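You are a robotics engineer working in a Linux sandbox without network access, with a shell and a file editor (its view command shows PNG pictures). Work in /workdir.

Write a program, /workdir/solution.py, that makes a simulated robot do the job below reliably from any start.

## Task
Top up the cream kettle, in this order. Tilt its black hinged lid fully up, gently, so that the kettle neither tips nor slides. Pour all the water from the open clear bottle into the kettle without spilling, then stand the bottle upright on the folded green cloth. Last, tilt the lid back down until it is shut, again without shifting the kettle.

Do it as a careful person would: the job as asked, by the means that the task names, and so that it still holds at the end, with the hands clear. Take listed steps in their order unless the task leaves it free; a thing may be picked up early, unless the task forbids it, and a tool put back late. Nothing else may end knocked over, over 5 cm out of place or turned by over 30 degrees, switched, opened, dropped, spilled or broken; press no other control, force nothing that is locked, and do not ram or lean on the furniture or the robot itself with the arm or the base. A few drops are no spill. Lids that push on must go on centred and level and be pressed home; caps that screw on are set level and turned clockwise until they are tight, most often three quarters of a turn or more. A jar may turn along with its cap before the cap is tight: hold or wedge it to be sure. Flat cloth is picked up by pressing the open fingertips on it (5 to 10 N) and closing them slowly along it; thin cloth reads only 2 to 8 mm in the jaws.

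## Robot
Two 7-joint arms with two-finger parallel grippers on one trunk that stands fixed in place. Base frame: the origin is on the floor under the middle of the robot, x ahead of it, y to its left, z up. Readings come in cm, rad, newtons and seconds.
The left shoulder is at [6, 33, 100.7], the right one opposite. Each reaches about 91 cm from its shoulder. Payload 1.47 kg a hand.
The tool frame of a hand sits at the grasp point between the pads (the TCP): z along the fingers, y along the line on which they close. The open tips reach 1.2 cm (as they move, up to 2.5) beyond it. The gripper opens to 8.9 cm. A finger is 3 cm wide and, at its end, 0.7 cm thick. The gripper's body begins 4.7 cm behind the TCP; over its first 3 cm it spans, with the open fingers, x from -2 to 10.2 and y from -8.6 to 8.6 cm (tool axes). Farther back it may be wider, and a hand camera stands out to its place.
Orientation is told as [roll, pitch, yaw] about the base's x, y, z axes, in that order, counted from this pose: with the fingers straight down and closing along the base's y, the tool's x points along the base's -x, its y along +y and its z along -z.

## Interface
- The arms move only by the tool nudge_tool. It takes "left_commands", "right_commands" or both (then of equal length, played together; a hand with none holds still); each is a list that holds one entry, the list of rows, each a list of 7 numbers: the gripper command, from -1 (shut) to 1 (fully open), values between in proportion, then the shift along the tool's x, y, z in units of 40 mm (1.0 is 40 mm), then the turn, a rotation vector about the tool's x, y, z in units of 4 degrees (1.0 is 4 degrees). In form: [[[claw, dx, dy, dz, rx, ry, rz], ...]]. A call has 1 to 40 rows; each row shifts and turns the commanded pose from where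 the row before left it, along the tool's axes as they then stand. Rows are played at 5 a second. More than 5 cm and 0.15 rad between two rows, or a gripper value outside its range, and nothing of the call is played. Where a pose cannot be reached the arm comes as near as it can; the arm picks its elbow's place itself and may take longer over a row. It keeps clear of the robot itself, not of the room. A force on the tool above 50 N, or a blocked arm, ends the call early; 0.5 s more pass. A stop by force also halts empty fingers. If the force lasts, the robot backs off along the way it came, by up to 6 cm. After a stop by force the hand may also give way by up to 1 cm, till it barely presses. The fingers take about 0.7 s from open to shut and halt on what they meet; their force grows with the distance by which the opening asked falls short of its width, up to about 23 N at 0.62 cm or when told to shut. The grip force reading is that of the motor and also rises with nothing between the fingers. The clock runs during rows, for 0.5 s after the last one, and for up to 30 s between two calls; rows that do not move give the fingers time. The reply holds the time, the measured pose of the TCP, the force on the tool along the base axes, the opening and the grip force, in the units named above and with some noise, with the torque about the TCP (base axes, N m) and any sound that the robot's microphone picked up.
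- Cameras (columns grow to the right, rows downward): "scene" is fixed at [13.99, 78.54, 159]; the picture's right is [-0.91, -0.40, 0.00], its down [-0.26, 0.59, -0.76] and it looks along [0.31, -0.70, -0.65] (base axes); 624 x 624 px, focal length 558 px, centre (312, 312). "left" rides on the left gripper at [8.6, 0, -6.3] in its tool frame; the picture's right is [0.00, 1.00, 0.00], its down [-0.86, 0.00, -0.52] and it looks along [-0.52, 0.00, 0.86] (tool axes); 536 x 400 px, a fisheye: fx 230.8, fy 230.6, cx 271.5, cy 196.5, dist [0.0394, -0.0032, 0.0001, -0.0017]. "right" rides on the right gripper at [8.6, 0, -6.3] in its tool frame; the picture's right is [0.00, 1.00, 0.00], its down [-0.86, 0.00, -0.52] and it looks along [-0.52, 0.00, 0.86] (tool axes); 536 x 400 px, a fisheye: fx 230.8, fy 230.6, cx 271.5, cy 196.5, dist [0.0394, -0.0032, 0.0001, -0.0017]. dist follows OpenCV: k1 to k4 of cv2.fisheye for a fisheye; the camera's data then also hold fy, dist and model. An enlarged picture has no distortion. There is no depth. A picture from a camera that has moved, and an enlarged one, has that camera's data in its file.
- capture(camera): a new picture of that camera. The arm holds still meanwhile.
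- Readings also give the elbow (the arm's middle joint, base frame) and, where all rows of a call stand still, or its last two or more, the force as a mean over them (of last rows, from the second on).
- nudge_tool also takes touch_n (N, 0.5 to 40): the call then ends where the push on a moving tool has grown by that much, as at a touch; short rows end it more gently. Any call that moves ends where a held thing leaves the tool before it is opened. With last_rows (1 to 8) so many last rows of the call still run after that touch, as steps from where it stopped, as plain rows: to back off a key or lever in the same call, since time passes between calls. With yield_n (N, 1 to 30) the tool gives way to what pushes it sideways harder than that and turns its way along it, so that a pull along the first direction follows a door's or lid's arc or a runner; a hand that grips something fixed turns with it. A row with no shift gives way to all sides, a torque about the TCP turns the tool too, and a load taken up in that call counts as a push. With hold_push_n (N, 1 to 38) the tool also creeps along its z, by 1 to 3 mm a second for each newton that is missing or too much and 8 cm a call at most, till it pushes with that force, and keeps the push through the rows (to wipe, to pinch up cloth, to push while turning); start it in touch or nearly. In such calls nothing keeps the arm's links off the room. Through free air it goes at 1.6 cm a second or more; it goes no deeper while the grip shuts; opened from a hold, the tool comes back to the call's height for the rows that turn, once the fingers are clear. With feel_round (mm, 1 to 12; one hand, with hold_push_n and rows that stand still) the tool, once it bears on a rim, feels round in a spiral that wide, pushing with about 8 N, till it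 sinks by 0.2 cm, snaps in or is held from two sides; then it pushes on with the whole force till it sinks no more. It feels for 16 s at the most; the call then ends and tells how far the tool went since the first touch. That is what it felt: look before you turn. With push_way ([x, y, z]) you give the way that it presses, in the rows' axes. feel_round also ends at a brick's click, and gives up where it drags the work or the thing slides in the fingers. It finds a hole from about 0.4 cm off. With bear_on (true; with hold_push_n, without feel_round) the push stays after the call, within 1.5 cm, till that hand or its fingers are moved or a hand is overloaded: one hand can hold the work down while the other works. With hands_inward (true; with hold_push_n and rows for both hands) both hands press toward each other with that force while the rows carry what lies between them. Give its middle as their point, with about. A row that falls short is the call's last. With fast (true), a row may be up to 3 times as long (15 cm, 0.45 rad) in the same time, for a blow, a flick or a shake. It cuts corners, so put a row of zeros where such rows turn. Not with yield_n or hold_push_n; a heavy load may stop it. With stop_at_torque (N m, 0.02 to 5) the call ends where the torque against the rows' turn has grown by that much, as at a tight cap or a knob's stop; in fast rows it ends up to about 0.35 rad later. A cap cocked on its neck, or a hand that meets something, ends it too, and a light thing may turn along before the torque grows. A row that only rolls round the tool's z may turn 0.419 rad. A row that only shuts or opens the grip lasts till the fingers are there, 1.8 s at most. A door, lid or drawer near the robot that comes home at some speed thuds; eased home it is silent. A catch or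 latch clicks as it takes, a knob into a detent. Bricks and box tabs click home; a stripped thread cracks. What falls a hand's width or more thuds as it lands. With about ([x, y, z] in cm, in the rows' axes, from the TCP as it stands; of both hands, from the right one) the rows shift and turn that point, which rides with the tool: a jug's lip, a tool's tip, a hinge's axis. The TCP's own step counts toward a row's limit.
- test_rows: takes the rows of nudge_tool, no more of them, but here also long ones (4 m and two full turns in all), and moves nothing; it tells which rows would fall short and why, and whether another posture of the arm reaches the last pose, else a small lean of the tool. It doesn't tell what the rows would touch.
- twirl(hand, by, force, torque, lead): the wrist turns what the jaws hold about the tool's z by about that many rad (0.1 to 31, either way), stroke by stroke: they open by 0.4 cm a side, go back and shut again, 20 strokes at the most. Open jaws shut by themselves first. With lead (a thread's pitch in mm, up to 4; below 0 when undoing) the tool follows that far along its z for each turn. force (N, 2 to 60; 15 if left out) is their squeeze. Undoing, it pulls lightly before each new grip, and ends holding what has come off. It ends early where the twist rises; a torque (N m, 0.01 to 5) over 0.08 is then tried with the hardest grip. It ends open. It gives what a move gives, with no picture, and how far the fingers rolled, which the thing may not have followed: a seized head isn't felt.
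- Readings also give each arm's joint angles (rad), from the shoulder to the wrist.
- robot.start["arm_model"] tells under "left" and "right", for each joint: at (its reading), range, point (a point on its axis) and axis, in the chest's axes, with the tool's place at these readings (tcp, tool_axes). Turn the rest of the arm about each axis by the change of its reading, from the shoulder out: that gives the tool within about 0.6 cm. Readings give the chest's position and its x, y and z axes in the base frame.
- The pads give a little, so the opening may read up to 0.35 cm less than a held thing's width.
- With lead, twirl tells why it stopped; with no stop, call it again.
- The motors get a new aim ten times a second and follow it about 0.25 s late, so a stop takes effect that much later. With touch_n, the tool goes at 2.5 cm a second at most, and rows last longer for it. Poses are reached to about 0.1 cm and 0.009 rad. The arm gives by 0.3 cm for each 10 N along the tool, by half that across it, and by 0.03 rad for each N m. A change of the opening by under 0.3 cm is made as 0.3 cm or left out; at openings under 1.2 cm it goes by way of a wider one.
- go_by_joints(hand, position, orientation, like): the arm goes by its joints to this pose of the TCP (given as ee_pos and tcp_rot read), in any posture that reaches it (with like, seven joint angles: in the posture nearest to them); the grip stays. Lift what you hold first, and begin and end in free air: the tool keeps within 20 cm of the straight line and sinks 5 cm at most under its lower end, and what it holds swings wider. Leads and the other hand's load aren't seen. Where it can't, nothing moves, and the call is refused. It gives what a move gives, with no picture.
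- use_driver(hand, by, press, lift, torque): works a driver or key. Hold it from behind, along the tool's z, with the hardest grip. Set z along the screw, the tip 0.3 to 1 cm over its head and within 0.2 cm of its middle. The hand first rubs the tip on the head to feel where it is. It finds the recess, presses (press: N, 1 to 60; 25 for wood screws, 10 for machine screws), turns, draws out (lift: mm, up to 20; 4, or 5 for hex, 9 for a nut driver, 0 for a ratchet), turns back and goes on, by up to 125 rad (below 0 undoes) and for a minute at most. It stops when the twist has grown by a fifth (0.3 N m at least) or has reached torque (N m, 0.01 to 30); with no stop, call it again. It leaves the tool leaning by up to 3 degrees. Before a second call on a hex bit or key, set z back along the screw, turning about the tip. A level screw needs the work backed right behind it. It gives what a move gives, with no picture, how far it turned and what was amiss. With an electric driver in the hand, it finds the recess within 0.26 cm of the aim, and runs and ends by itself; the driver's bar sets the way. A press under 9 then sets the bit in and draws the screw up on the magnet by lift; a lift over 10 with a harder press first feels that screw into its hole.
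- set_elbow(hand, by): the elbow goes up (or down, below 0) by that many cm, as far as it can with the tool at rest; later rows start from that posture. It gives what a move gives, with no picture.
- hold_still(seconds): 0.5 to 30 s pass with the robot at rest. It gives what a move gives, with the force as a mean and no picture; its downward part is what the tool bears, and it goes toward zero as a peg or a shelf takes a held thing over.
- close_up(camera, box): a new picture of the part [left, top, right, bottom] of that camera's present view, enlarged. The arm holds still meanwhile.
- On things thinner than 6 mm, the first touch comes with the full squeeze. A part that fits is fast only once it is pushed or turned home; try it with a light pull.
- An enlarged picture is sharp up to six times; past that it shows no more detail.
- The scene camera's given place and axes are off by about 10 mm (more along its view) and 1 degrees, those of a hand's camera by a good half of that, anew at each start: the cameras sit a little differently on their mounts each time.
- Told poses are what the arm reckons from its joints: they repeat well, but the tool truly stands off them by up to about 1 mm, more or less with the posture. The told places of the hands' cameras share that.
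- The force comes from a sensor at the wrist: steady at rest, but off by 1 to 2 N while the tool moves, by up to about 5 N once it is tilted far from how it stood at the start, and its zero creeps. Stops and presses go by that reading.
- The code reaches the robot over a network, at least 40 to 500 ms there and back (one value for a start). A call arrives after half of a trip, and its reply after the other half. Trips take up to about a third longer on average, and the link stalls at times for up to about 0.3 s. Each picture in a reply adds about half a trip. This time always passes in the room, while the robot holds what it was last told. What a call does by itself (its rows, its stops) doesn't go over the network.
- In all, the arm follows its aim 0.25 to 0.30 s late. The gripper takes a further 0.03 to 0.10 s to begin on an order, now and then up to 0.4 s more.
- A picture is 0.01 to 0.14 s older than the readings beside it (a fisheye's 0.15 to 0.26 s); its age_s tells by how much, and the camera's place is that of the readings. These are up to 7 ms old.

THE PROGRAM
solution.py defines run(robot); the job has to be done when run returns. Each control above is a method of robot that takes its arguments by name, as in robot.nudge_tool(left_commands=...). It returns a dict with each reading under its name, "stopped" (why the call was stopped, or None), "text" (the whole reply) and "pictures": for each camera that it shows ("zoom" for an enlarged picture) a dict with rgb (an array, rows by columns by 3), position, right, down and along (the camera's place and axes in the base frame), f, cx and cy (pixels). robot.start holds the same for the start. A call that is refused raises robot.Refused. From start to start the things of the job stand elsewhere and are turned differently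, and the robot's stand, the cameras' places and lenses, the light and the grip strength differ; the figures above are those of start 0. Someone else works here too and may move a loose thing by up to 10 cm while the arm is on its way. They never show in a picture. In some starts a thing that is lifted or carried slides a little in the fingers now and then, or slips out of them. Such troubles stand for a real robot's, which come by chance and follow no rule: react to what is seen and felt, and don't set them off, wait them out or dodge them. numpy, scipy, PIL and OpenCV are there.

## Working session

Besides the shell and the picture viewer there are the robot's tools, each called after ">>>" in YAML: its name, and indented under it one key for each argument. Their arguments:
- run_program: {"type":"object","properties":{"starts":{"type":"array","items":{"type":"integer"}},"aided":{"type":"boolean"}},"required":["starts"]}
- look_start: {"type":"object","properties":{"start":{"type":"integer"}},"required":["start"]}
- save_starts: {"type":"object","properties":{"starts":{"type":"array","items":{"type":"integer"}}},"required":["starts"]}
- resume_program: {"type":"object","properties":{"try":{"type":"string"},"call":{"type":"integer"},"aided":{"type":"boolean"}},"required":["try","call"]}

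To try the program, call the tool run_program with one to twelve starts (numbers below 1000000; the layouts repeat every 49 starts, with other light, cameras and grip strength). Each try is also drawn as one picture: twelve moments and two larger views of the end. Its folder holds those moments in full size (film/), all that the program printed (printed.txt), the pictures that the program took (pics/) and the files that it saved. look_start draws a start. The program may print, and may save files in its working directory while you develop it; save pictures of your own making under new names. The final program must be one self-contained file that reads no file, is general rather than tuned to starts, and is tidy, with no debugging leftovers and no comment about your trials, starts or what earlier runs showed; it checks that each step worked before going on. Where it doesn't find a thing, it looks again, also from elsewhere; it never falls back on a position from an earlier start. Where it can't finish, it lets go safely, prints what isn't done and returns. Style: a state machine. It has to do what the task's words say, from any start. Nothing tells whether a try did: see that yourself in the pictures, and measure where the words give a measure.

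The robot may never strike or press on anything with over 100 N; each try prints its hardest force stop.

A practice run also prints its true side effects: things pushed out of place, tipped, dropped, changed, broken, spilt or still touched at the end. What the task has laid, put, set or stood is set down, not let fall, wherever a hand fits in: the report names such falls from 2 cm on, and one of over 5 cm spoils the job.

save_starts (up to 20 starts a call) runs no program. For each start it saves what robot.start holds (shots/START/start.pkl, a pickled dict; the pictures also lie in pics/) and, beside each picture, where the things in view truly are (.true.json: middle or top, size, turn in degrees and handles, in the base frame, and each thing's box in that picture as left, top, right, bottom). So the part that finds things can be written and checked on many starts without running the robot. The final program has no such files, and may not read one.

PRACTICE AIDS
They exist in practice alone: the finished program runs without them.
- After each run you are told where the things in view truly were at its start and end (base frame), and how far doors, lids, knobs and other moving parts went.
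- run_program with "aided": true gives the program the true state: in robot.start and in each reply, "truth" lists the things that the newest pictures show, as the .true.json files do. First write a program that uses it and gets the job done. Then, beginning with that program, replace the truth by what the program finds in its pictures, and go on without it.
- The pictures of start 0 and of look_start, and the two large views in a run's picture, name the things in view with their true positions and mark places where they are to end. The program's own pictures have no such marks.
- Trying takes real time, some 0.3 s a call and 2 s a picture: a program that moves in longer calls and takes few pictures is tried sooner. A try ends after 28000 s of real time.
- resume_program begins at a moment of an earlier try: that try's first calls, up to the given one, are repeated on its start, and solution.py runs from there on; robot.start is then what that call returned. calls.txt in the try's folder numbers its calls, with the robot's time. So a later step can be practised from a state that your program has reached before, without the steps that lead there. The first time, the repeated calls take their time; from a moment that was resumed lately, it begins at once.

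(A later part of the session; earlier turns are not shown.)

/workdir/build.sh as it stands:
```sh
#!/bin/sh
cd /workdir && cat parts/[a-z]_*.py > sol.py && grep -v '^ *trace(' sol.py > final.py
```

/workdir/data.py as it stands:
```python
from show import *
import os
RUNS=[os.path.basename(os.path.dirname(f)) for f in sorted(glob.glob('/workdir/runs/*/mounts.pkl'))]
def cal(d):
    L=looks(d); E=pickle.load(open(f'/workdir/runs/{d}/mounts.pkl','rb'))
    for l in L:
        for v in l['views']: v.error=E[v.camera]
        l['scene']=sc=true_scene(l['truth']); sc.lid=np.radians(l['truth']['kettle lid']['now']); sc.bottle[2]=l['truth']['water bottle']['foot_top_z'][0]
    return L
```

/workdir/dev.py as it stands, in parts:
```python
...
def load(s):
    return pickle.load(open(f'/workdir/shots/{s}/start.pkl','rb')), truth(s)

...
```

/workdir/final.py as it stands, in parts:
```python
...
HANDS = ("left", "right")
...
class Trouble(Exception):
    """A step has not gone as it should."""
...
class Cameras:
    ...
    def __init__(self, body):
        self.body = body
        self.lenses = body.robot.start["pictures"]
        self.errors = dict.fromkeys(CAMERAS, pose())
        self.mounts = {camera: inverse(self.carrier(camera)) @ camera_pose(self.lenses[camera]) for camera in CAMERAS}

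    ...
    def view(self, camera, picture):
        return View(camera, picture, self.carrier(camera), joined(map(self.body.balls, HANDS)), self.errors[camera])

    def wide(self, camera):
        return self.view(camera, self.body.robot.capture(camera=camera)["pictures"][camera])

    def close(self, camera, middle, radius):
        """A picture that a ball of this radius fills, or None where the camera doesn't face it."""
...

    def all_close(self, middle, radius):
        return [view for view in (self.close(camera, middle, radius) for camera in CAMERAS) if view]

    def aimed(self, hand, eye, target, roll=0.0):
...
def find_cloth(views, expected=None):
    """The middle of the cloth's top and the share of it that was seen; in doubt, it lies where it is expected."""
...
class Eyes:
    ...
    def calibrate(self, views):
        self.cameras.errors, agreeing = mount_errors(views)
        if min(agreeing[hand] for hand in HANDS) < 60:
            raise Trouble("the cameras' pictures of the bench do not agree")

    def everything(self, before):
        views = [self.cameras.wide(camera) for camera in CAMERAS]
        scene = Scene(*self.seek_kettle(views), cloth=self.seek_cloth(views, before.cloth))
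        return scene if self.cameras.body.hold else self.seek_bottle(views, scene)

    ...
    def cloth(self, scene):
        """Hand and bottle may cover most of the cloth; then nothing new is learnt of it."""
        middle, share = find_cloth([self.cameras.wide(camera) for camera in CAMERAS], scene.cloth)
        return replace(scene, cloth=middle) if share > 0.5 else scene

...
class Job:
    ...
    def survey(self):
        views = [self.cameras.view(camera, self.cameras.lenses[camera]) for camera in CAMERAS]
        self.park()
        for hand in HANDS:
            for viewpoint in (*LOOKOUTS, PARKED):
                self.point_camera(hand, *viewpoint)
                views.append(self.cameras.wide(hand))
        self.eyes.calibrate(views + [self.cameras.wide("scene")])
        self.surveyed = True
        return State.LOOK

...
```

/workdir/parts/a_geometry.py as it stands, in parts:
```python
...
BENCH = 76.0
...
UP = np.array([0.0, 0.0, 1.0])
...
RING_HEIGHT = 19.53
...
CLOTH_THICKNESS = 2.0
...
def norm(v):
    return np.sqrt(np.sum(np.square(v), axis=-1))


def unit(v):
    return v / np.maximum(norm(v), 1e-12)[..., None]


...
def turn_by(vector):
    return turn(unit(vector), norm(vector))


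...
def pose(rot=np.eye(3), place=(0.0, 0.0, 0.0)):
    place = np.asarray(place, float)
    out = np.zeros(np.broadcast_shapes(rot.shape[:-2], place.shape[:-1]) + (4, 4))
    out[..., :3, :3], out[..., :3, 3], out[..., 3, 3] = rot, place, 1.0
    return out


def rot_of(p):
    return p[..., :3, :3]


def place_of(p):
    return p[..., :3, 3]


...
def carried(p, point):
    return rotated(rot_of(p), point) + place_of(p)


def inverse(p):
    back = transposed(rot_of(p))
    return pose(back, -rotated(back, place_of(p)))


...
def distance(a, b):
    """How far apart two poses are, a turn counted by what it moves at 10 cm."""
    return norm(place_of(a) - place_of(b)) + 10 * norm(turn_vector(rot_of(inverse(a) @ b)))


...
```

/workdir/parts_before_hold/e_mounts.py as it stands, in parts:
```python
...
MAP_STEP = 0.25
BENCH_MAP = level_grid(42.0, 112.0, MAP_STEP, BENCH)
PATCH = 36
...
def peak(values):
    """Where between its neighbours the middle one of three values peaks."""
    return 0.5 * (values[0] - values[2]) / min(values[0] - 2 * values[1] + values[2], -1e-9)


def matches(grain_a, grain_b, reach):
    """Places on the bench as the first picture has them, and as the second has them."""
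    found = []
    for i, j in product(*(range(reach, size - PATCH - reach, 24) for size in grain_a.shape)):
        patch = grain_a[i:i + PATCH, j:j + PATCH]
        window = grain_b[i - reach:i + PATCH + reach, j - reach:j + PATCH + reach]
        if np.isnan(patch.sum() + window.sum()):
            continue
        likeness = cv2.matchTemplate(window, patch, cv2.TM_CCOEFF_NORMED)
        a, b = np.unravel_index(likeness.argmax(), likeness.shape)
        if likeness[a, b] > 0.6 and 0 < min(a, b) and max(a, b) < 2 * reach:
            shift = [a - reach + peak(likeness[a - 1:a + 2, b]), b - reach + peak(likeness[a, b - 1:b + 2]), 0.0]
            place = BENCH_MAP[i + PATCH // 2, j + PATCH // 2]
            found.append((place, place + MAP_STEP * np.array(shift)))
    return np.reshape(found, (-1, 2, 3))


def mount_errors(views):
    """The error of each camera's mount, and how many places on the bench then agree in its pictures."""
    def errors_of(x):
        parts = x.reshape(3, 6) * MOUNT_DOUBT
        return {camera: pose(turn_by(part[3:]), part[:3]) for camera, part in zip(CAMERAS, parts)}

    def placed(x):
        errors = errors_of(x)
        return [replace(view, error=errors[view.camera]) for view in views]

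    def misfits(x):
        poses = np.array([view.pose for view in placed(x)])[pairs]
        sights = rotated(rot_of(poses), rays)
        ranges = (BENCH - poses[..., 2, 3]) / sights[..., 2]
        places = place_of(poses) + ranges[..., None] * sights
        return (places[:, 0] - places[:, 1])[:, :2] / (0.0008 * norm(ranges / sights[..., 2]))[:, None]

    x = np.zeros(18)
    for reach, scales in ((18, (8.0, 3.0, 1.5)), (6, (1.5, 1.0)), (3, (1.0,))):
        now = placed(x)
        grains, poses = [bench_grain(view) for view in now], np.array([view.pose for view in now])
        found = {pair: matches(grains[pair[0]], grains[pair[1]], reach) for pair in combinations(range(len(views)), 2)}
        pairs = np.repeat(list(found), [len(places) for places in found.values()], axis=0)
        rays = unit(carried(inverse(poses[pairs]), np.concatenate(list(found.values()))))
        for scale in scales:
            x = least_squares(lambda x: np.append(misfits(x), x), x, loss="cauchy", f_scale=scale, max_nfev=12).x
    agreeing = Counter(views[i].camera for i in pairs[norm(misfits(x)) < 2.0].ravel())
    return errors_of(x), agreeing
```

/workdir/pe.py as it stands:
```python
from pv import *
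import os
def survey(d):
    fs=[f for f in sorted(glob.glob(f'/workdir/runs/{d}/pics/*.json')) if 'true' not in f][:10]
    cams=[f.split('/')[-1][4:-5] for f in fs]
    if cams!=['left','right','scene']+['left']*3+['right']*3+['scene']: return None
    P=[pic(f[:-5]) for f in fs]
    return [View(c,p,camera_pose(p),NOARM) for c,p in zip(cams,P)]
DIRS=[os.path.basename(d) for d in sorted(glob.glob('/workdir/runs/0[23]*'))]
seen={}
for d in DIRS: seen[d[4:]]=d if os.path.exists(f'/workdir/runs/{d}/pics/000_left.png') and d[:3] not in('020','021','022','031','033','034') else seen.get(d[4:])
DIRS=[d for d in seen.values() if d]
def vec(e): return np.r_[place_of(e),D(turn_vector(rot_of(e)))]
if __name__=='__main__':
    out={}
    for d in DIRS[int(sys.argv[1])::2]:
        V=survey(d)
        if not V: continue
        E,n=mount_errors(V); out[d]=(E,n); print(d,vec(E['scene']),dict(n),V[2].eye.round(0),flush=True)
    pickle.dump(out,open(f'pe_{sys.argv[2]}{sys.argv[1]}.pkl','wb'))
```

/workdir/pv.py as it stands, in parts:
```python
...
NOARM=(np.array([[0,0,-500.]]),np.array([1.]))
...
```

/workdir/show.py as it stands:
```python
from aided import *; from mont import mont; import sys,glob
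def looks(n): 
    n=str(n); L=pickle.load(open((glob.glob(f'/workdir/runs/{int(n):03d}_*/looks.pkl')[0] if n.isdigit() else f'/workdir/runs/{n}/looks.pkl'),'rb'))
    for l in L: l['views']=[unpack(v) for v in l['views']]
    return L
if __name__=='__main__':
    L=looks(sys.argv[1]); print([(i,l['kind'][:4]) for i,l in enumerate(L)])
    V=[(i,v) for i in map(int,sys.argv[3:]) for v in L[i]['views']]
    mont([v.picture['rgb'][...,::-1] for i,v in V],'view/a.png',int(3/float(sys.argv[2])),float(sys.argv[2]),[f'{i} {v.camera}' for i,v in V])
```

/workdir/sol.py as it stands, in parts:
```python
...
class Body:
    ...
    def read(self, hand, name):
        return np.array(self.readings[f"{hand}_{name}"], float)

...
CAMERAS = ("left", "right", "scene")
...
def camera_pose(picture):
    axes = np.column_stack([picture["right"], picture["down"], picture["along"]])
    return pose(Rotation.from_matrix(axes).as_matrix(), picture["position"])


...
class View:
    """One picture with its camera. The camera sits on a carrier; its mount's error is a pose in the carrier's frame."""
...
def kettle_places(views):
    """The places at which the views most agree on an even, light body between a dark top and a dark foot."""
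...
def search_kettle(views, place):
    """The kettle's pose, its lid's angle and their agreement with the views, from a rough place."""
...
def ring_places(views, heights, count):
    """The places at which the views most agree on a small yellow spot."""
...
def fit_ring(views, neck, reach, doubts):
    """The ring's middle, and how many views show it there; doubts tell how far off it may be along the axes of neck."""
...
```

```bash
cd /workdir; python3 - <<'E'
def edit(p,*pairs):
    s=open(p).read()
    for a,b in pairs:
        assert s.count(a)==1,(p,a,s.count(a))
        s=s.replace(a,b)
    open(p,'w').write(s)
s=open('parts/e_mounts.py').read()
a=s.index('def matches('); b=s.index('def mount_errors(')
s=s[:a]+'''def matches(grain_a, grain_b, reach):
    """Places on the bench as the first picture has them, and as the second has them; none that fit in two ways."""
    found, padded = [], np.pad(grain_b, reach, constant_values=np.nan)
    for i, j in product(*(range(0, size - PATCH, 24) for size in grain_a.shape)):
        patch = grain_a[i:i + PATCH, j:j + PATCH]
        window = padded[i:i + PATCH + 2 * reach, j:j + PATCH + 2 * reach]
        if np.isnan(patch.sum() + window[reach + PATCH // 2, reach + PATCH // 2]):
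            continue
        likeness = cv2.matchTemplate(np.nan_to_num(window), patch, cv2.TM_CCOEFF_NORMED)
        a, b = np.unravel_index(likeness.argmax(), likeness.shape)
        if min(a, b) == 0 or max(a, b) == 2 * reach or np.isnan(window[a:a + PATCH, b:b + PATCH].sum()):
            continue
        rivals = likeness.copy()
        rivals[max(a - 4, 0):a + 5, max(b - 4, 0):b + 5] = 0.0
        if likeness[a, b] > max(0.6, rivals.max() + 0.1):
            shift = [a - reach + peak(likeness[a - 1:a + 2, b]), b - reach + peak(likeness[a, b - 1:b + 2]), 0.0]
            place = BENCH_MAP[i + PATCH // 2, j + PATCH // 2]
            found.append((place, place + MAP_STEP * np.array(shift)))
    return np.reshape(found, (-1, 2, 3))


'''+s[b:]
open('parts/e_mounts.py','w').write(s)
edit('parts/e_mounts.py',
('''    for reach, scales in ((18, (8.0, 3.0, 1.5)), (6, (1.5, 1.0)), (3, (1.0,))):''','''    for reach, scales in ((44, (16.0, 6.0, 2.0)), (10, (2.0, 1.0)), (3, (1.0,))):'''))
E
./build.sh
cat > pf.py <<'E'
from pe import *
import time
OLD={**pickle.load(open('pe_old0.pkl','rb')),**pickle.load(open('pe_old1.pkl','rb'))}
rng=np.random.default_rng(int(sys.argv[1]))
sel=[d for d in sorted(OLD) if any(k in d for k in sys.argv[3:])] if sys.argv[3:] else sorted(OLD)
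PTS=np.array([[60,-25,90],[58,5,95],[58,35,77.]])
def off(v,E,w,F):
    a=replace(v,error=E); b=replace(w,error=F)
    r=carried(inverse(a.pose),PTS); s=carried(inverse(b.pose),PTS); return (norm(unit(r)-unit(s))*norm(r)).max()
for d in sel[int(sys.argv[1])::2]:
    V=survey(d); del V[2]; t=time.time(); E,n=mount_errors(V); t=time.time()-t
    line=f"{d} {vec(E['scene'])} {[n[c] for c in CAMERAS]} vs old {np.array([off(v,E[v.camera],v,OLD[d][0][v.camera]) for v in (V[4],V[7],V[8])])} {t:.0f}s"
    for rep in range(int(sys.argv[2])):
        x=rng.normal(0,1,6); x*=5.0/norm(x); x*=[.8,.8,1.5,.012,.012,.012]
        C=camera_pose(V[8].picture)@pose(rot_of(E['scene']),place_of(E['scene']))@pose(turn_by(x[3:]),x[:3])
        w=View('scene',dict(V[8].picture,position=C[:3,3],right=C[:3,0],down=C[:3,1],along=C[:3,2]),C,NOARM)
        F,m=mount_errors(V[:8]+[w]); line+=f" | {off(V[8],E['scene'],w,pose()):.1f}->{off(V[8],E['scene'],w,F['scene']):.2f} {m['scene']}"
    print(line,flush=True)
E
export OMP_NUM_THREADS=1; S="1034 start102 start103 start86 024_start4 1037 1038 start17 start10 start79"; time (python3 pf.py 0 3 $S > o0.txt & python3 pf.py 1 3 $S > o1.txt; wait); sort o0.txt o1.txt
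```

```text
024_start4 [-0.19  0.83 -0.19 -0.66  0.17  0.1 ] [1373, 1154, 225] vs old [0.02 0.02 0.03] 9s | 6.9->0.01 225 | 7.8->0.00 225 | 5.1->0.01 224
024_start40 [-0.45 -0.55  0.86 -0.17 -0.34  1.18] [1323, 1333, 264] vs old [0.06 0.04 0.07] 10s | 7.6->0.03 263 | 3.9->0.00 263 | 4.1->0.03 263
026_start10 [ 1.31  0.57  0.27  1.08 -0.31 -0.16] [1872, 1596, 248] vs old [0.01 0.01 0.04] 10s | 2.9->0.04 248 | 5.1->0.02 248 | 4.5->0.02 248
028_start17 [-0.51 -1.17  1.4   0.98  0.72  0.6 ] [2143, 1761, 452] vs old [0.02 0.02 0.07] 11s | 5.0->0.01 452 | 3.0->0.01 452 | 8.3->0.00 451
029_start79 [ 0.98  0.1   0.07  0.29 -0.49  0.07] [1714, 1397, 217] vs old [0.01 0.01 0.11] 8s | 6.6->0.01 218 | 5.0->0.02 216 | 5.5->0.02 217
029_start86 [ 1.09 -0.59 -1.08  0.49 -0.29 -1.13] [904, 971, 247] vs old [0.1  0.04 0.1 ] 8s | 5.7->0.02 247 | 4.2->0.01 250 | 7.0->0.01 246
035_start100 [-1.65  1.64  3.12 -0.21  0.41  0.96] [1093, 1552, 499] vs old [0.03 0.06 0.05] 10s | 6.7->0.02 500 | 2.2->0.02 500 | 7.0->0.01 500
035_start103 [ 0.14 -0.05  0.06  0.42  0.51  0.26] [1579, 1811, 200] vs old [0.01 0.01 0.05] 9s | 6.2->0.00 200 | 7.8->0.00 199 | 7.8->0.01 199
035_start104 [ 1.08  0.95 -2.02  0.79 -0.62 -0.73] [2052, 2013, 417] vs old [0.01 0.01 0.05] 8s | 2.5->0.03 414 | 5.6->0.01 414 | 7.1->0.02 414
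036_start101 [-0.23  0.91 -0.35 -0.55  0.04  0.4 ] [1897, 1633, 590] vs old [0.02 0.02 0.02] 8s | 3.6->0.00 590 | 6.3->0.00 591 | 4.8->0.00 591
036_start102 [ 0.03  1.24 -1.29 -1.13  0.69  0.22] [1244, 1337, 253] vs old [0.05 0.03 0.99] 11s | 6.9->0.02 253 | 6.0->0.03 253 | 5.8->0.01 253
037_start1029 [ 0.33 -0.03 -2.29  0.79 -0.76  0.64] [2467, 1940, 725] vs old [0.01 0.02 0.01] 10s | 7.4->0.00 726 | 5.6->0.00 726 | 5.7->0.00 728
037_start1030 [-1.61  0.17 -2.64 -0.36  0.34 -0.8 ] [988, 1376, 462] vs old [0.02 0.01 0.02] 9s | 4.3->0.00 461 | 6.0->0.00 462 | 7.6->0.00 462
037_start1031 [ 0.75  0.46 -2.11 -0.76  1.34 -0.25] [1441, 1864, 583] vs old [0.01 0.02 0.02] 8s | 2.8->0.01 581 | 6.8->0.00 582 | 7.4->0.01 582
037_start1032 [-0.29  1.01 -0.42 -0.94  0.16  0.51] [1310, 1135, 307] vs old [0.02 0.01 0.04] 10s | 8.0->0.01 302 | 5.7->0.01 307 | 3.1->0.01 311
037_start1033 [ 0.15 -0.2  -2.07 -0.3   0.19  0.19] [1068, 1243, 309] vs old [0.03 0.04 0.11] 9s | 5.4->0.01 311 | 5.4->0.00 311 | 7.8->0.01 312
037_start1034 [ 0.3  -0.3   1.04  1.61  0.08  0.71] [1324, 1307, 287] vs old [0.01 0.02 5.7 ] 8s | 1.8->0.01 291 | 1.9->0.00 287 | 8.0->0.01 290
037_start1035 [ 0.3   2.12 -1.63  0.74 -0.8  -0.71] [1942, 1920, 524] vs old [0.01 0.01 0.07] 8s | 6.9->0.02 530 | 4.3->0.01 528 | 3.6->0.03 529
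037_start1036 [ 0.36  1.21  0.4   0.94 -1.76 -0.01] [1570, 1285, 321] vs old [0.04 0.04 0.05] 8s | 3.2->0.01 321 | 5.9->0.04 320 | 4.6->0.02 321
037_start1037 [-0.11 -0.56  0.86 -0.24  0.47 -0.43] [952, 1166, 250] vs old [0.04 0.02 0.04] 9s | 5.0->0.00 250 | 4.5->0.00 250 | 4.7->0.00 250
037_start1038 [ 0.09  0.41 -0.66 -0.22  0.55  1.43] [1534, 1707, 233] vs old [0.01 0.01 0.04] 8s | 4.0->0.01 233 | 6.9->0.03 232 | 5.3->0.02 233
037_start1069 [ 0.71  0.66 -0.15  0.01  0.81  0.17] [1672, 1494, 290] vs old [0.03 0.01 0.03] 9s | 6.6->0.02 290 | 3.7->0.03 290 | 3.4->0.01 290
037_start1072 [ 0.27  0.03 -1.26 -0.09 -0.78  0.68] [1379, 1474, 501] vs old [0.02 0.02 0.03] 8s | 7.6->0.02 501 | 4.1->0.01 501 | 2.7->0.02 499
real	6m50.172s
user	12m55.190s
sys	0m10.384s
```

```bash
cd /workdir; python3 - <<'E'
def edit(p,*pairs):
    s=open(p).read()
    for a,b in pairs:
        assert s.count(a)==1,(p,a,s.count(a))
        s=s.replace(a,b)
    open(p,'w').write(s)
edit('parts/d_views.py',
('''        self.errors = dict.fromkeys(CAMERAS, pose())
''','''        self.trusted = CAMERAS
        self.errors = dict.fromkeys(CAMERAS, pose())
'''),
('''    def all_close(self, middle, radius):
        return [view for view in (self.close(camera, middle, radius) for camera in CAMERAS) if view]
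''','''    def all_wide(self):
        return [self.wide(camera) for camera in self.trusted]

    def all_close(self, middle, radius):
        return [view for view in (self.close(camera, middle, radius) for camera in self.trusted) if view]
'''))
edit('parts/g_things.py',
('''        self.cameras.errors, agreeing = mount_errors(views)
        if min(agreeing[hand] for hand in HANDS) < 60:
            raise Trouble("the cameras' pictures of the bench do not agree")
''','''        """Works out the cameras' mounts; if the fixed camera does not agree with the others, it is done without."""
        errors, agreeing = mount_errors(views)
        if min(agreeing[hand] for hand in HANDS) < 60:
            raise Trouble("the cameras' pictures of the bench do not agree")
        self.cameras.errors, self.cameras.trusted = errors, CAMERAS if agreeing["scene"] >= 60 else HANDS
'''),
('views = [self.cameras.wide(camera) for camera in CAMERAS]\n','views = self.cameras.all_wide()\n'),
('find_cloth([self.cameras.wide(camera) for camera in CAMERAS], scene.cloth)','find_cloth(self.cameras.all_wide(), scene.cloth)'))
edit('parts/z_job.py',
('views = [self.cameras.view(camera, self.cameras.lenses[camera]) for camera in CAMERAS]','views = [self.cameras.view(hand, self.cameras.lenses[hand]) for hand in HANDS]'))
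E
./build.sh; grep -n CAMERAS final.py
```

```text
854:CAMERAS = ("left", "right", "scene")
933:        self.trusted = CAMERAS
934:        self.errors = dict.fromkeys(CAMERAS, pose())
935:        self.mounts = {camera: inverse(self.carrier(camera)) @ camera_pose(self.lenses[camera]) for camera in CAMERAS}
1026:        return {camera: pose(turn_by(part[3:]), part[:3]) for camera, part in zip(CAMERAS, parts)}
1353:        self.cameras.errors, self.cameras.trusted = errors, CAMERAS if agreeing["scene"] >= 60 else HANDS
```

View /workdir/runs/037_start1031/film.png

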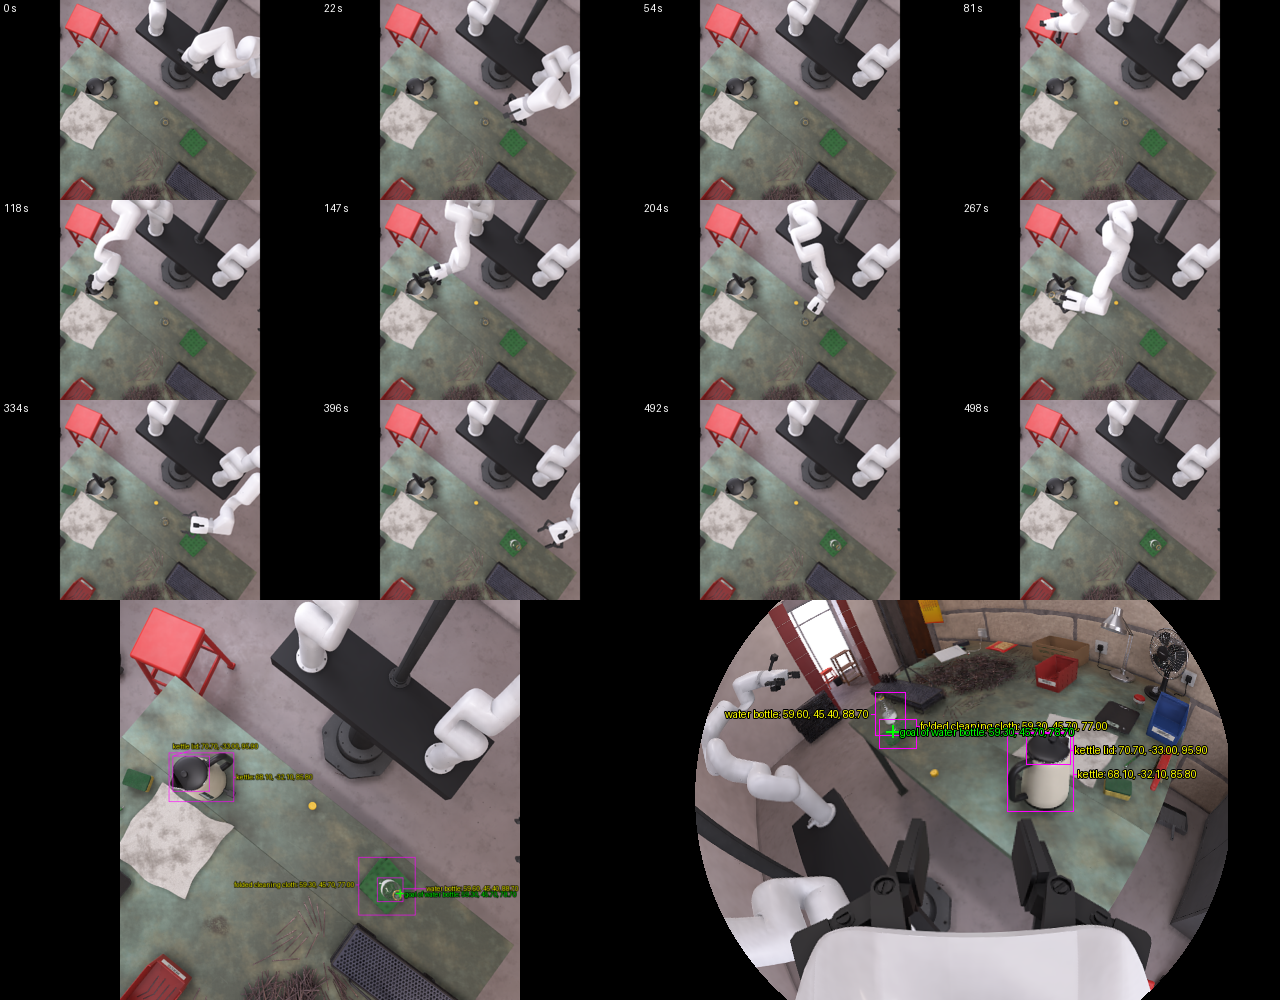

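```bash
cd /workdir; cat > ph.py <<'E'
from data import *
np.set_printoptions(suppress=True,precision=2,linewidth=200)
for d in [d for d in RUNS if d[:3] in('028','032')][int(sys.argv[1])::2]:
    L=[l for l in cal(d) if l['kind']=='everything' and l['result'] is not None]
    for l in L[:1]+L[2:3]:
        V=l['views']; T=l['scene']
        if len(V)!=9: continue
        W,K,B=[[v for v in V[i:i+3] if v.camera!='scene'] for i in(0,3,6)]
        P=kettle_places(W); j=np.argmin([norm(p-place_of(T.kettle)) for p in P]); k,lid,ag=search_kettle(K,P[j])
        R=ring_places(W,BENCH+RING_HEIGHT+np.array([0,CLOTH_THICKNESS]),5); t=T.bottle+RING_HEIGHT*UP; i=np.argmin([norm(p-t) for p in R]); r,c=fit_ring(B,pose(place=R[i]),3.0,(5.,5.,5.))
        m,s=find_cloth(W)
        print(d,j,distance(k,T.kettle).round(2),round(D(lid-T.lid),1),ag,'| ring',i,c,norm(r-t).round(2),'| cloth',norm(m-T.cloth).round(1),s.round(2),flush=True)
E
export OMP_NUM_THREADS=1; time (python3 ph.py 0 > o0.txt & python3 ph.py 1 > o1.txt; wait); sort o0.txt o1.txt
```

```text
028_start15 0 0.3 -0.4 [0.91 0.98 0.91 0.75] | ring 0 2 0.26 | cloth 0.3 0.97
028_start15 0 0.31 -0.4 [0.93 0.98 0.94 0.78] | ring 0 2 0.25 | cloth 0.3 0.8
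028_start16 0 0.2 -0.4 [0.99 0.98 0.92 0.65] | ring 0 2 0.41 | cloth 1.0 0.98
028_start17 0 0.41 -0.3 [0.89 1.   0.93 0.93] | ring 0 2 0.26 | cloth 0.7 0.75
028_start17 0 0.47 -0.4 [0.93 0.98 0.99 0.6 ] | ring 0 2 0.24 | cloth 0.2 0.97
028_start18 0 0.28 -0.9 [0.65 0.96 0.99 0.85] | ring 0 2 0.41 | cloth 0.3 0.89
028_start19 0 0.54 -0.6 [1.   0.95 0.93 0.64] | ring 0 2 0.33 | cloth 0.4 0.93
028_start20 0 0.57 -0.0 [0.96 0.91 0.94 0.85] | ring 0 2 0.45 | cloth 0.3 0.98
028_start20 0 0.6 -0.4 [0.96 0.98 0.92 0.93] | ring 0 2 0.32 | cloth 0.3 0.85
028_start23 0 0.39 -0.1 [0.71 0.98 0.85 0.82] | ring 0 2 0.41 | cloth 0.4 0.97
028_start23 0 0.46 -0.2 [0.77 0.98 0.86 0.76] | ring 0 2 0.36 | cloth 0.4 0.78
028_start24 0 0.37 0.5 [0.75 0.8  0.94 0.72] | ring 0 2 0.35 | cloth 0.4 0.98
028_start24 0 0.45 0.8 [0.77 0.82 0.94 0.77] | ring 0 2 0.35 | cloth 0.3 0.98
028_start25 0 0.44 -1.7 [0.96 1.   0.89 0.87] | ring 0 2 0.25 | cloth 0.3 0.74
028_start25 0 0.51 0.0 [0.99 1.   0.95 0.62] | ring 0 2 0.49 | cloth 0.3 0.95
028_start26 0 0.17 -0.7 [0.97 0.95 0.94 0.9 ] | ring 0 2 0.24 | cloth 0.3 0.81
028_start26 0 0.2 -0.2 [0.94 0.71 0.92 0.81] | ring 0 2 0.18 | cloth 0.2 0.96
028_start27 0 0.13 -1.7 [1.   1.   0.98 0.74] | ring 0 2 0.27 | cloth 0.3 0.96
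028_start27 0 0.23 0.3 [0.98 0.95 0.99 0.82] | ring 0 2 0.17 | cloth 0.5 0.86
028_start29 0 0.35 -0.3 [0.83 0.97 0.89 0.87] | ring 0 2 0.17 | cloth 0.6 0.9
028_start29 0 0.37 -0.8 [0.84 0.97 0.89 0.65] | ring 0 2 0.27 | cloth 0.6 0.98
032_start65 0 0.21 0.0 [0.96 0.98 0.9  0.67] | ring 0 2 0.2 | cloth 0.8 0.98
032_start65 0 0.22 -0.6 [0.97 0.98 0.9  0.8 ] | ring 0 2 0.38 | cloth 0.8 0.88
032_start87 0 0.23 -0.4 [0.95 0.98 0.97 0.76] | ring 0 2 0.25 | cloth 0.3 0.98
032_start87 0 0.26 -2.2 [0.92 0.98 0.92 0.8 ] | ring 0 2 0.23 | cloth 0.7 0.89
032_start88 0 0.38 -0.4 [0.95 1.   0.95 0.94] | ring 0 2 0.3 | cloth 0.3 0.88
032_start88 0 0.41 -0.1 [0.94 0.97 0.99 0.56] | ring 0 2 0.33 | cloth 0.3 0.98
032_start89 0 0.17 -2.2 [1.   1.   0.92 0.66] | ring 0 2 0.21 | cloth 0.4 0.97
032_start89 0 0.21 -0.9 [1.   1.   0.92 0.88] | ring 0 2 0.2 | cloth 0.3 0.76
032_start90 0 0.31 -0.1 [0.91 1.   0.94 0.75] | ring 0 2 0.31 | cloth 0.4 0.87
032_start90 0 0.34 -0.5 [0.88 1.   0.96 0.8 ] | ring 0 2 0.35 | cloth 0.4 0.98
032_start91 0 0.17 -0.7 [0.86 0.96 1.   0.74] | ring 0 2 0.22 | cloth 0.1 0.98
032_start91 0 0.31 -0.3 [0.89 0.98 0.9  0.83] | ring 0 2 0.29 | cloth 0.1 0.85
032_start92 0 0.2 -0.7 [0.82 1.   0.95 0.77] | ring 0 2 0.2 | cloth 1.0 0.21
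032_start93 0 0.3 -0.3 [0.77 0.98 0.91 0.95] | ring 0 2 0.24 | cloth 0.3 0.84
032_start93 0 0.35 0.3 [0.76 0.91 0.95 0.85] | ring 0 2 0.28 | cloth 0.3 0.97
032_start94 0 0.32 -0.8 [0.96 0.95 0.88 0.73] | ring 0 2 0.43 | cloth 0.2 0.97
032_start94 0 0.52 -1.6 [0.91 0.95 0.81 0.93] | ring 0 2 0.54 | cloth 0.6 0.87
032_start95 0 0.46 -0.7 [0.8  0.98 0.89 0.86] | ring 0 2 0.28 | cloth 0.4 0.83
032_start95 0 0.46 0.1 [0.76 0.81 0.99 0.77] | ring 0 2 0.37 | cloth 0.4 0.98
032_start96 0 0.54 0.7 [0.57 0.95 0.91 0.89] | ring 0 2 0.39 | cloth 0.4 0.98
032_start96 0 0.56 2.2 [0.65 0.95 0.94 0.66] | ring 0 2 0.38 | cloth 0.4 0.72
032_start97 0 0.24 -0.7 [0.86 0.98 0.91 0.96] | ring 0 2 0.21 | cloth 0.4 0.84
032_start97 0 0.37 0.2 [0.85 0.98 0.95 0.82] | ring 0 2 0.29 | cloth 0.4 0.98
real	1m26.304s
user	2m39.732s
sys	0m2.549s
```

```bash
cd /workdir; ./build.sh; cp final.py solution.py; cp final.py final_v3.py; python3 -c "import solution"; awk 'length>120' solution.py
```

```text
(no output)
```

>>> run_program:
  starts: [1034,1039,1040,1041,1042,1043,1044,1045,1046,1047,1048,1049]

```text
start 1034: the program ran to its end; ended at 425 s after 314 calls; force stops 0; side effects: none; picture: runs/038_start1034/film.png
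truly, at the start (base frame, cm): kettle lid middle [62.8, -28.3, 95.9], turned to -0.0 degrees (shut 0.0, open 82.0); water bottle middle [55.2, 5.9, 86.6], turned -29.0 degrees; kettle middle [62.7, -31.1, 85.8], turned -92.0 degrees; folded cleaning cloth middle [51.0, 42.0, 77.0], turned -99.0 degrees
truly, at the end (base frame, cm): kettle lid middle [62.8, -28.3, 95.9], turned to -0.0 degrees (shut 0.0, open 82.0); water bottle middle [50.6, 41.3, 88.7], turned -7.0 degrees; kettle middle [62.6, -31.1, 85.8], turned -92.0 degrees; folded cleaning cloth middle [51.0, 42.0, 77.0], turned -99.0 degrees
truly, parts that move: kettle lid turns from 0 (shut) to 82 (open) degrees: -0 at the start, -0 to 82 on the way, -0 at the end; kettle switch turns from 0 (shut) to 14 (open) degrees: -0 at the start, -0 to -0 on the way, 0 at the end
0 s: survey the bench
57 s: see what is left to do
57 s: tilt the lid up
151 s: see what is left to do
159 s: take the bottle
218 s: pour the water into the kettle
267 s: stand the bottle down
304 s: see what is left to do
316 s: tilt the lid shut
408 s: see what is left to do
The kettle is topped up and shut, and the bottle stands on the cloth.

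start 1039: the program ran to its end; ended at 486 s after 313 calls; force stops 0; side effects: none; picture: runs/038_start1039/film.png
truly, at the start (base frame, cm): kettle lid middle [67.4, -8.7, 95.9], turned to -0.0 degrees (shut 0.0, open 82.0); water bottle middle [54.9, 9.3, 86.6], turned 139.0 degrees; kettle middle [68.2, -11.4, 85.8], turned -72.0 degrees; folded cleaning cloth middle [56.4, 36.0, 77.0], turned 100.0 degrees
truly, at the end (base frame, cm): kettle lid middle [67.2, -9.0, 95.9], turned to -0.0 degrees (shut 0.0, open 82.0); water bottle middle [56.5, 36.0, 88.7], turned 156.0 degrees; kettle middle [68.0, -11.7, 85.8], turned -72.0 degrees; folded cleaning cloth middle [56.4, 36.0, 77.0], turned 100.0 degrees
truly, parts that move: kettle lid turns from 0 (shut) to 82 (open) degrees: -0 at the start, -0 to 82 on the way, -0 at the end; kettle switch turns from 0 (shut) to 14 (open) degrees: -0 at the start, -0 to -0 on the way, 0 at the end
0 s: survey the bench
58 s: see what is left to do
58 s: tilt the lid up
172 s: see what is left to do
181 s: take the bottle
249 s: pour the water into the kettle
307 s: stand the bottle down
347 s: see what is left to do
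359 s: tilt the lid shut
467 s: see what is left to do
The kettle is topped up and shut, and the bottle stands on the cloth.

start 1040: the program ran to its end; ended at 425 s after 306 calls; force stops 0; side effects: none; picture: runs/038_start1040/film.png
truly, at the start (base frame, cm): kettle lid middle [68.7, -1.6, 95.9], turned to -0.0 degrees (shut 0.0, open 82.0); water bottle middle [51.8, 10.2, 86.6], turned -172.0 degrees; kettle middle [69.4, -4.3, 85.8], turned -73.0 degrees; folded cleaning cloth middle [65.5, 26.0, 77.0], turned -108.0 degrees
truly, at the end (base frame, cm): kettle lid middle [68.6, -1.7, 95.9], turned to -0.0 degrees (shut 0.0, open 82.0); water bottle middle [66.0, 26.1, 88.7], turned 167.0 degrees; kettle middle [69.4, -4.4, 85.8], turned -73.0 degrees; folded cleaning cloth middle [65.5, 26.0, 77.0], turned -108.0 degrees
truly, parts that move: kettle lid turns from 0 (shut) to 82 (open) degrees: -0 at the start, -0 to 82 on the way, -0 at the end; kettle switch turns from 0 (shut) to 14 (open) degrees: -0 at the start, -0 to -0 on the way, 0 at the end
0 s: survey the bench
50 s: see what is left to do
50 s: tilt the lid up
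150 s: see what is left to do
156 s: take the bottle
216 s: pour the water into the kettle
267 s: stand the bottle down
304 s: see what is left to do
314 s: tilt the lid shut
411 s: see what is left to do
The kettle is topped up and shut, and the bottle stands on the cloth.

start 1041: the program ran to its end; ended at 563 s after 309 calls; force stops 0; side effects: none; picture: runs/038_start1041/film.png
truly, at the start (base frame, cm): kettle lid middle [71.3, -32.6, 95.9], turned to -0.0 degrees (shut 0.0, open 82.0); water bottle middle [60.3, -9.2, 86.6], turned 74.0 degrees; kettle middle [68.9, -31.1, 85.8], turned 150.0 degrees; folded cleaning cloth middle [67.3, 24.5, 77.0], turned -89.0 degrees
truly, at the end (base frame, cm): kettle lid middle [71.3, -32.6, 95.9], turned to -0.0 degrees (shut 0.0, open 82.0); water bottle middle [66.8, 24.2, 88.7], turned 138.0 degrees; kettle middle [68.9, -31.1, 85.8], turned 149.0 degrees; folded cleaning cloth middle [67.3, 24.5, 77.0], turned -89.0 degrees
truly, parts that move: kettle lid turns from 0 (shut) to 82 (open) degrees: -0 at the start, -0 to 82 on the way, -0 at the end; kettle switch turns from 0 (shut) to 14 (open) degrees: -0 at the start, -0 to -0 on the way, 0 at the end
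0 s: survey the bench
63 s: see what is left to do
63 s: tilt the lid up
195 s: see what is left to do
211 s: take the bottle
289 s: pour the water into the kettle
369 s: stand the bottle down
420 s: see what is left to do
427 s: tilt the lid shut
542 s: see what is left to do
The kettle is topped up and shut, and the bottle stands on the cloth.

start 1042: the program ran to its end; ended at 457 s after 285 calls; force stops 0; side effects: none; picture: runs/038_start1042/film.png
truly, at the start (base frame, cm): kettle lid middle [55.5, -28.6, 95.9], turned to -0.0 degrees (shut 0.0, open 82.0); water bottle middle [69.1, 10.3, 86.6], turned 130.0 degrees; kettle middle [53.1, -30.1, 85.8], turned -148.0 degrees; folded cleaning cloth middle [51.6, 42.0, 77.0], turned 33.0 degrees
truly, at the end (base frame, cm): kettle lid middle [55.4, -28.7, 95.9], turned to -0.0 degrees (shut 0.0, open 82.0); water bottle middle [50.0, 42.9, 88.7], turned 125.0 degrees; kettle middle [52.9, -30.1, 85.8], turned -149.0 degrees; folded cleaning cloth middle [51.6, 42.0, 77.0], turned 33.0 degrees
truly, parts that move: kettle lid turns from 0 (shut) to 82 (open) degrees: -0 at the start, -0 to 82 on the way, -0 at the end; kettle switch turns from 0 (shut) to 14 (open) degrees: -0 at the start, -0 to -0 on the way, 0 at the end
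0 s: survey the bench
57 s: see what is left to do
57 s: tilt the lid up
167 s: see what is left to do
171 s: take the bottle
230 s: pour the water into the kettle
291 s: stand the bottle down
335 s: see what is left to do
339 s: tilt the lid shut
441 s: see what is left to do
The kettle is topped up and shut, and the bottle stands on the cloth.

start 1043: the program ran to its end; ended at 426 s after 292 calls; force stops 0; side effects: none; picture: runs/038_start1043/film.png
truly, at the start (base frame, cm): kettle lid middle [79.9, -20.0, 96.0], turned to -0.0 degrees (shut 0.0, open 82.0); water bottle middle [57.4, -17.8, 86.6], turned -120.0 degrees; kettle middle [77.3, -19.5, 85.9], turned 168.0 degrees; folded cleaning cloth middle [66.9, 15.4, 77.0], turned 41.0 degrees
truly, at the end (base frame, cm): kettle lid middle [79.9, -20.0, 96.0], turned to -0.0 degrees (shut 0.0, open 82.0); water bottle middle [66.6, 15.9, 88.7], turned -34.0 degrees; kettle middle [77.3, -19.5, 85.9], turned 168.0 degrees; folded cleaning cloth middle [66.9, 15.4, 77.0], turned 41.0 degrees
truly, parts that move: kettle lid turns from 0 (shut) to 82 (open) degrees: -0 at the start, -0 to 82 on the way, -0 at the end; kettle switch turns from 0 (shut) to 14 (open) degrees: 0 at the start, 0 to 0 on the way, 0 at the end
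0 s: survey the bench
51 s: see what is left to do
51 s: tilt the lid up
150 s: see what is left to do
156 s: take the bottle
220 s: pour the water into the kettle
275 s: stand the bottle down
310 s: see what is left to do
321 s: tilt the lid shut
416 s: see what is left to do
The kettle is topped up and shut, and the bottle stands on the cloth.

start 1044: the program ran to its end; ended at 437 s after 302 calls; force stops 0; side effects: none; picture: runs/038_start1044/film.png
truly, at the start (base frame, cm): kettle lid middle [67.1, -7.8, 95.9], turned to -0.0 degrees (shut 0.0, open 82.0); water bottle middle [70.6, 8.4, 86.6], turned -58.0 degrees; kettle middle [64.3, -8.2, 85.8], turned -171.0 degrees; folded cleaning cloth middle [59.8, 32.5, 77.0], turned -18.0 degrees
truly, at the end (base frame, cm): kettle lid middle [67.1, -7.7, 95.9], turned to -0.0 degrees (shut 0.0, open 82.0); water bottle middle [59.6, 32.5, 88.7], turned 34.0 degrees; kettle middle [64.3, -8.1, 85.8], turned -170.0 degrees; folded cleaning cloth middle [59.8, 32.5, 77.0], turned -18.0 degrees
truly, parts that move: kettle lid turns from 0 (shut) to 82 (open) degrees: -0 at the start, -0 to 82 on the way, -0 at the end; kettle switch turns from 0 (shut) to 14 (open) degrees: -0 at the start, -0 to -0 on the way, 0 at the end
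0 s: survey the bench
49 s: see what is left to do
49 s: tilt the lid up
158 s: see what is left to do
169 s: take the bottle
226 s: pour the water into the kettle
277 s: stand the bottle down
318 s: see what is left to do
330 s: tilt the lid shut
425 s: see what is left to do
The kettle is topped up and shut, and the bottle stands on the cloth.

start 1045: the program ran to its end; ended at 435 s after 308 calls; force stops 0; side effects: none; picture: runs/038_start1045/film.png
truly, at the start (base frame, cm): kettle lid middle [64.9, -36.2, 95.9], turned to -0.0 degrees (shut 0.0, open 82.0); water bottle middle [67.3, -4.5, 86.6], turned 89.0 degrees; kettle middle [62.1, -36.0, 85.8], turned 176.0 degrees; folded cleaning cloth middle [70.7, 21.2, 77.0], turned 147.0 degrees
truly, at the end (base frame, cm): kettle lid middle [64.5, -36.2, 95.9], turned to -0.0 degrees (shut 0.0, open 82.0); water bottle middle [70.6, 21.1, 88.7], turned 132.0 degrees; kettle middle [61.7, -36.0, 85.8], turned 176.0 degrees; folded cleaning cloth middle [70.7, 21.2, 77.0], turned 147.0 degrees
truly, parts that move: kettle lid turns from 0 (shut) to 82 (open) degrees: -0 at the start, -0 to 82 on the way, -0 at the end; kettle switch turns from 0 (shut) to 14 (open) degrees: -0 at the start, -0 to -0 on the way, 0 at the end
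0 s: survey the bench
47 s: see what is left to do
47 s: tilt the lid up
148 s: see what is left to do
157 s: take the bottle
215 s: pour the water into the kettle
263 s: stand the bottle down
301 s: see what is left to do
314 s: tilt the lid shut
420 s: see what is left to do
The kettle is topped up and shut, and the bottle stands on the cloth.

start 1046: the program ran to its end; ended at 459 s after 296 calls; force stops 0; side effects: none; picture: runs/038_start1046/film.png
truly, at the start (base frame, cm): kettle lid middle [60.5, -35.0, 95.9], turned to -0.0 degrees (shut 0.0, open 82.0); water bottle middle [52.9, 19.5, 86.6], turned -59.0 degrees; kettle middle [61.5, -37.6, 85.8], turned -68.0 degrees; folded cleaning cloth middle [60.5, 42.8, 77.0], turned -42.0 degrees
truly, at the end (base frame, cm): kettle lid middle [60.5, -35.2, 95.9], turned to -0.0 degrees (shut 0.0, open 82.0); water bottle middle [60.5, 42.9, 88.7], turned -125.0 degrees; kettle middle [61.5, -37.8, 85.8], turned -69.0 degrees; folded cleaning cloth middle [60.5, 42.8, 77.0], turned -42.0 degrees
truly, parts that move: kettle lid turns from 0 (shut) to 82 (open) degrees: -0 at the start, -0 to 82 on the way, -0 at the end; kettle switch turns from 0 (shut) to 14 (open) degrees: -0 at the start, -0 to -0 on the way, 0 at the end
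0 s: survey the bench
56 s: see what is left to do
56 s: tilt the lid up
167 s: see what is left to do
173 s: take the bottle
238 s: pour the water into the kettle
293 s: stand the bottle down
336 s: see what is left to do
348 s: tilt the lid shut
442 s: see what is left to do
The kettle is topped up and shut, and the bottle stands on the cloth.

start 1047: the program ran to its end; ended at 463 s after 316 calls; force stops 0; side effects: none; picture: runs/038_start1047/film.png
truly, at the start (base frame, cm): kettle lid middle [75.0, -22.9, 95.9], turned to -0.0 degrees (shut 0.0, open 82.0); water bottle middle [55.3, 15.3, 86.6], turned 60.0 degrees; kettle middle [76.7, -25.2, 85.8], turned -54.0 degrees; folded cleaning cloth middle [59.5, 44.3, 77.0], turned 21.0 degrees
truly, at the end (base frame, cm): kettle lid middle [75.2, -22.9, 95.9], turned to -0.0 degrees (shut 0.0, open 82.0); water bottle middle [59.6, 44.7, 88.7], turned 80.0 degrees; kettle middle [76.8, -25.2, 85.8], turned -54.0 degrees; folded cleaning cloth middle [59.5, 44.3, 77.0], turned 21.0 degrees
truly, parts that move: kettle lid turns from 0 (shut) to 82 (open) degrees: -0 at the start, -0 to 82 on the way, -0 at the end; kettle switch turns from 0 (shut) to 14 (open) degrees: -0 at the start, -0 to -0 on the way, 0 at the end
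0 s: survey the bench
64 s: see what is left to do
64 s: tilt the lid up
174 s: see what is left to do
182 s: take the bottle
243 s: pour the water into the kettle
297 s: stand the bottle down
339 s: see what is left to do
351 s: tilt the lid shut
449 s: see what is left to do
The kettle is topped up and shut, and the bottle stands on the cloth.

start 1048: the program ran to its end; ended at 427 s after 302 calls; force stops 0; side effects: none; picture: runs/038_start1048/film.png
truly, at the start (base frame, cm): kettle lid middle [60.6, -38.1, 95.9], turned to -0.0 degrees (shut 0.0, open 82.0); water bottle middle [69.6, 1.9, 86.6], turned -75.0 degrees; kettle middle [60.2, -40.9, 85.8], turned -97.0 degrees; folded cleaning cloth middle [54.1, 44.6, 77.0], turned -29.0 degrees
truly, at the end (base frame, cm): kettle lid middle [60.5, -38.3, 95.9], turned to -0.0 degrees (shut 0.0, open 82.0); water bottle middle [53.6, 43.9, 88.7], turned -15.0 degrees; kettle middle [60.1, -41.1, 85.8], turned -97.0 degrees; folded cleaning cloth middle [54.1, 44.6, 77.0], turned -28.0 degrees
truly, parts that move: kettle lid turns from 0 (shut) to 82 (open) degrees: -0 at the start, -0 to 82 on the way, -0 at the end; kettle switch turns from 0 (shut) to 14 (open) degrees: -0 at the start, -0 to -0 on the way, 0 at the end
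0 s: survey the bench
50 s: see what is left to do
50 s: tilt the lid up
151 s: see what is left to do
159 s: take the bottle
218 s: pour the water into the kettle
268 s: stand the bottle down
304 s: see what is left to do
315 s: tilt the lid shut
410 s: see what is left to do
The kettle is topped up and shut, and the bottle stands on the cloth.

start 1049: the program ran to its end; ended at 414 s after 309 calls; force stops 0; side effects: none; picture: runs/038_start1049/film.png
truly, at the start (base frame, cm): kettle lid middle [61.3, -26.9, 95.9], turned to -0.0 degrees (shut 0.0, open 82.0); water bottle middle [50.2, 5.0, 86.6], turned 104.0 degrees; kettle middle [61.7, -29.7, 85.8], turned -81.0 degrees; folded cleaning cloth middle [57.2, 22.7, 77.0], turned -62.0 degrees
truly, at the end (base frame, cm): kettle lid middle [61.4, -27.1, 95.9], turned to -0.0 degrees (shut 0.0, open 82.0); water bottle middle [57.0, 23.0, 88.7], turned 81.0 degrees; kettle middle [61.8, -29.9, 85.8], turned -81.0 degrees; folded cleaning cloth middle [57.2, 22.7, 77.0], turned -62.0 degrees
truly, parts that move: kettle lid turns from 0 (shut) to 82 (open) degrees: -0 at the start, -0 to 82 on the way, -0 at the end; kettle switch turns from 0 (shut) to 14 (open) degrees: -0 at the start, -0 to -0 on the way, 0 at the end
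0 s: survey the bench
50 s: see what is left to do
50 s: tilt the lid up
148 s: see what is left to do
154 s: take the bottle
211 s: pour the water into the kettle
262 s: stand the bottle down
299 s: see what is left to do
309 s: tilt the lid shut
400 s: see what is left to do
The kettle is topped up and shut, and the bottle stands on the cloth.
```

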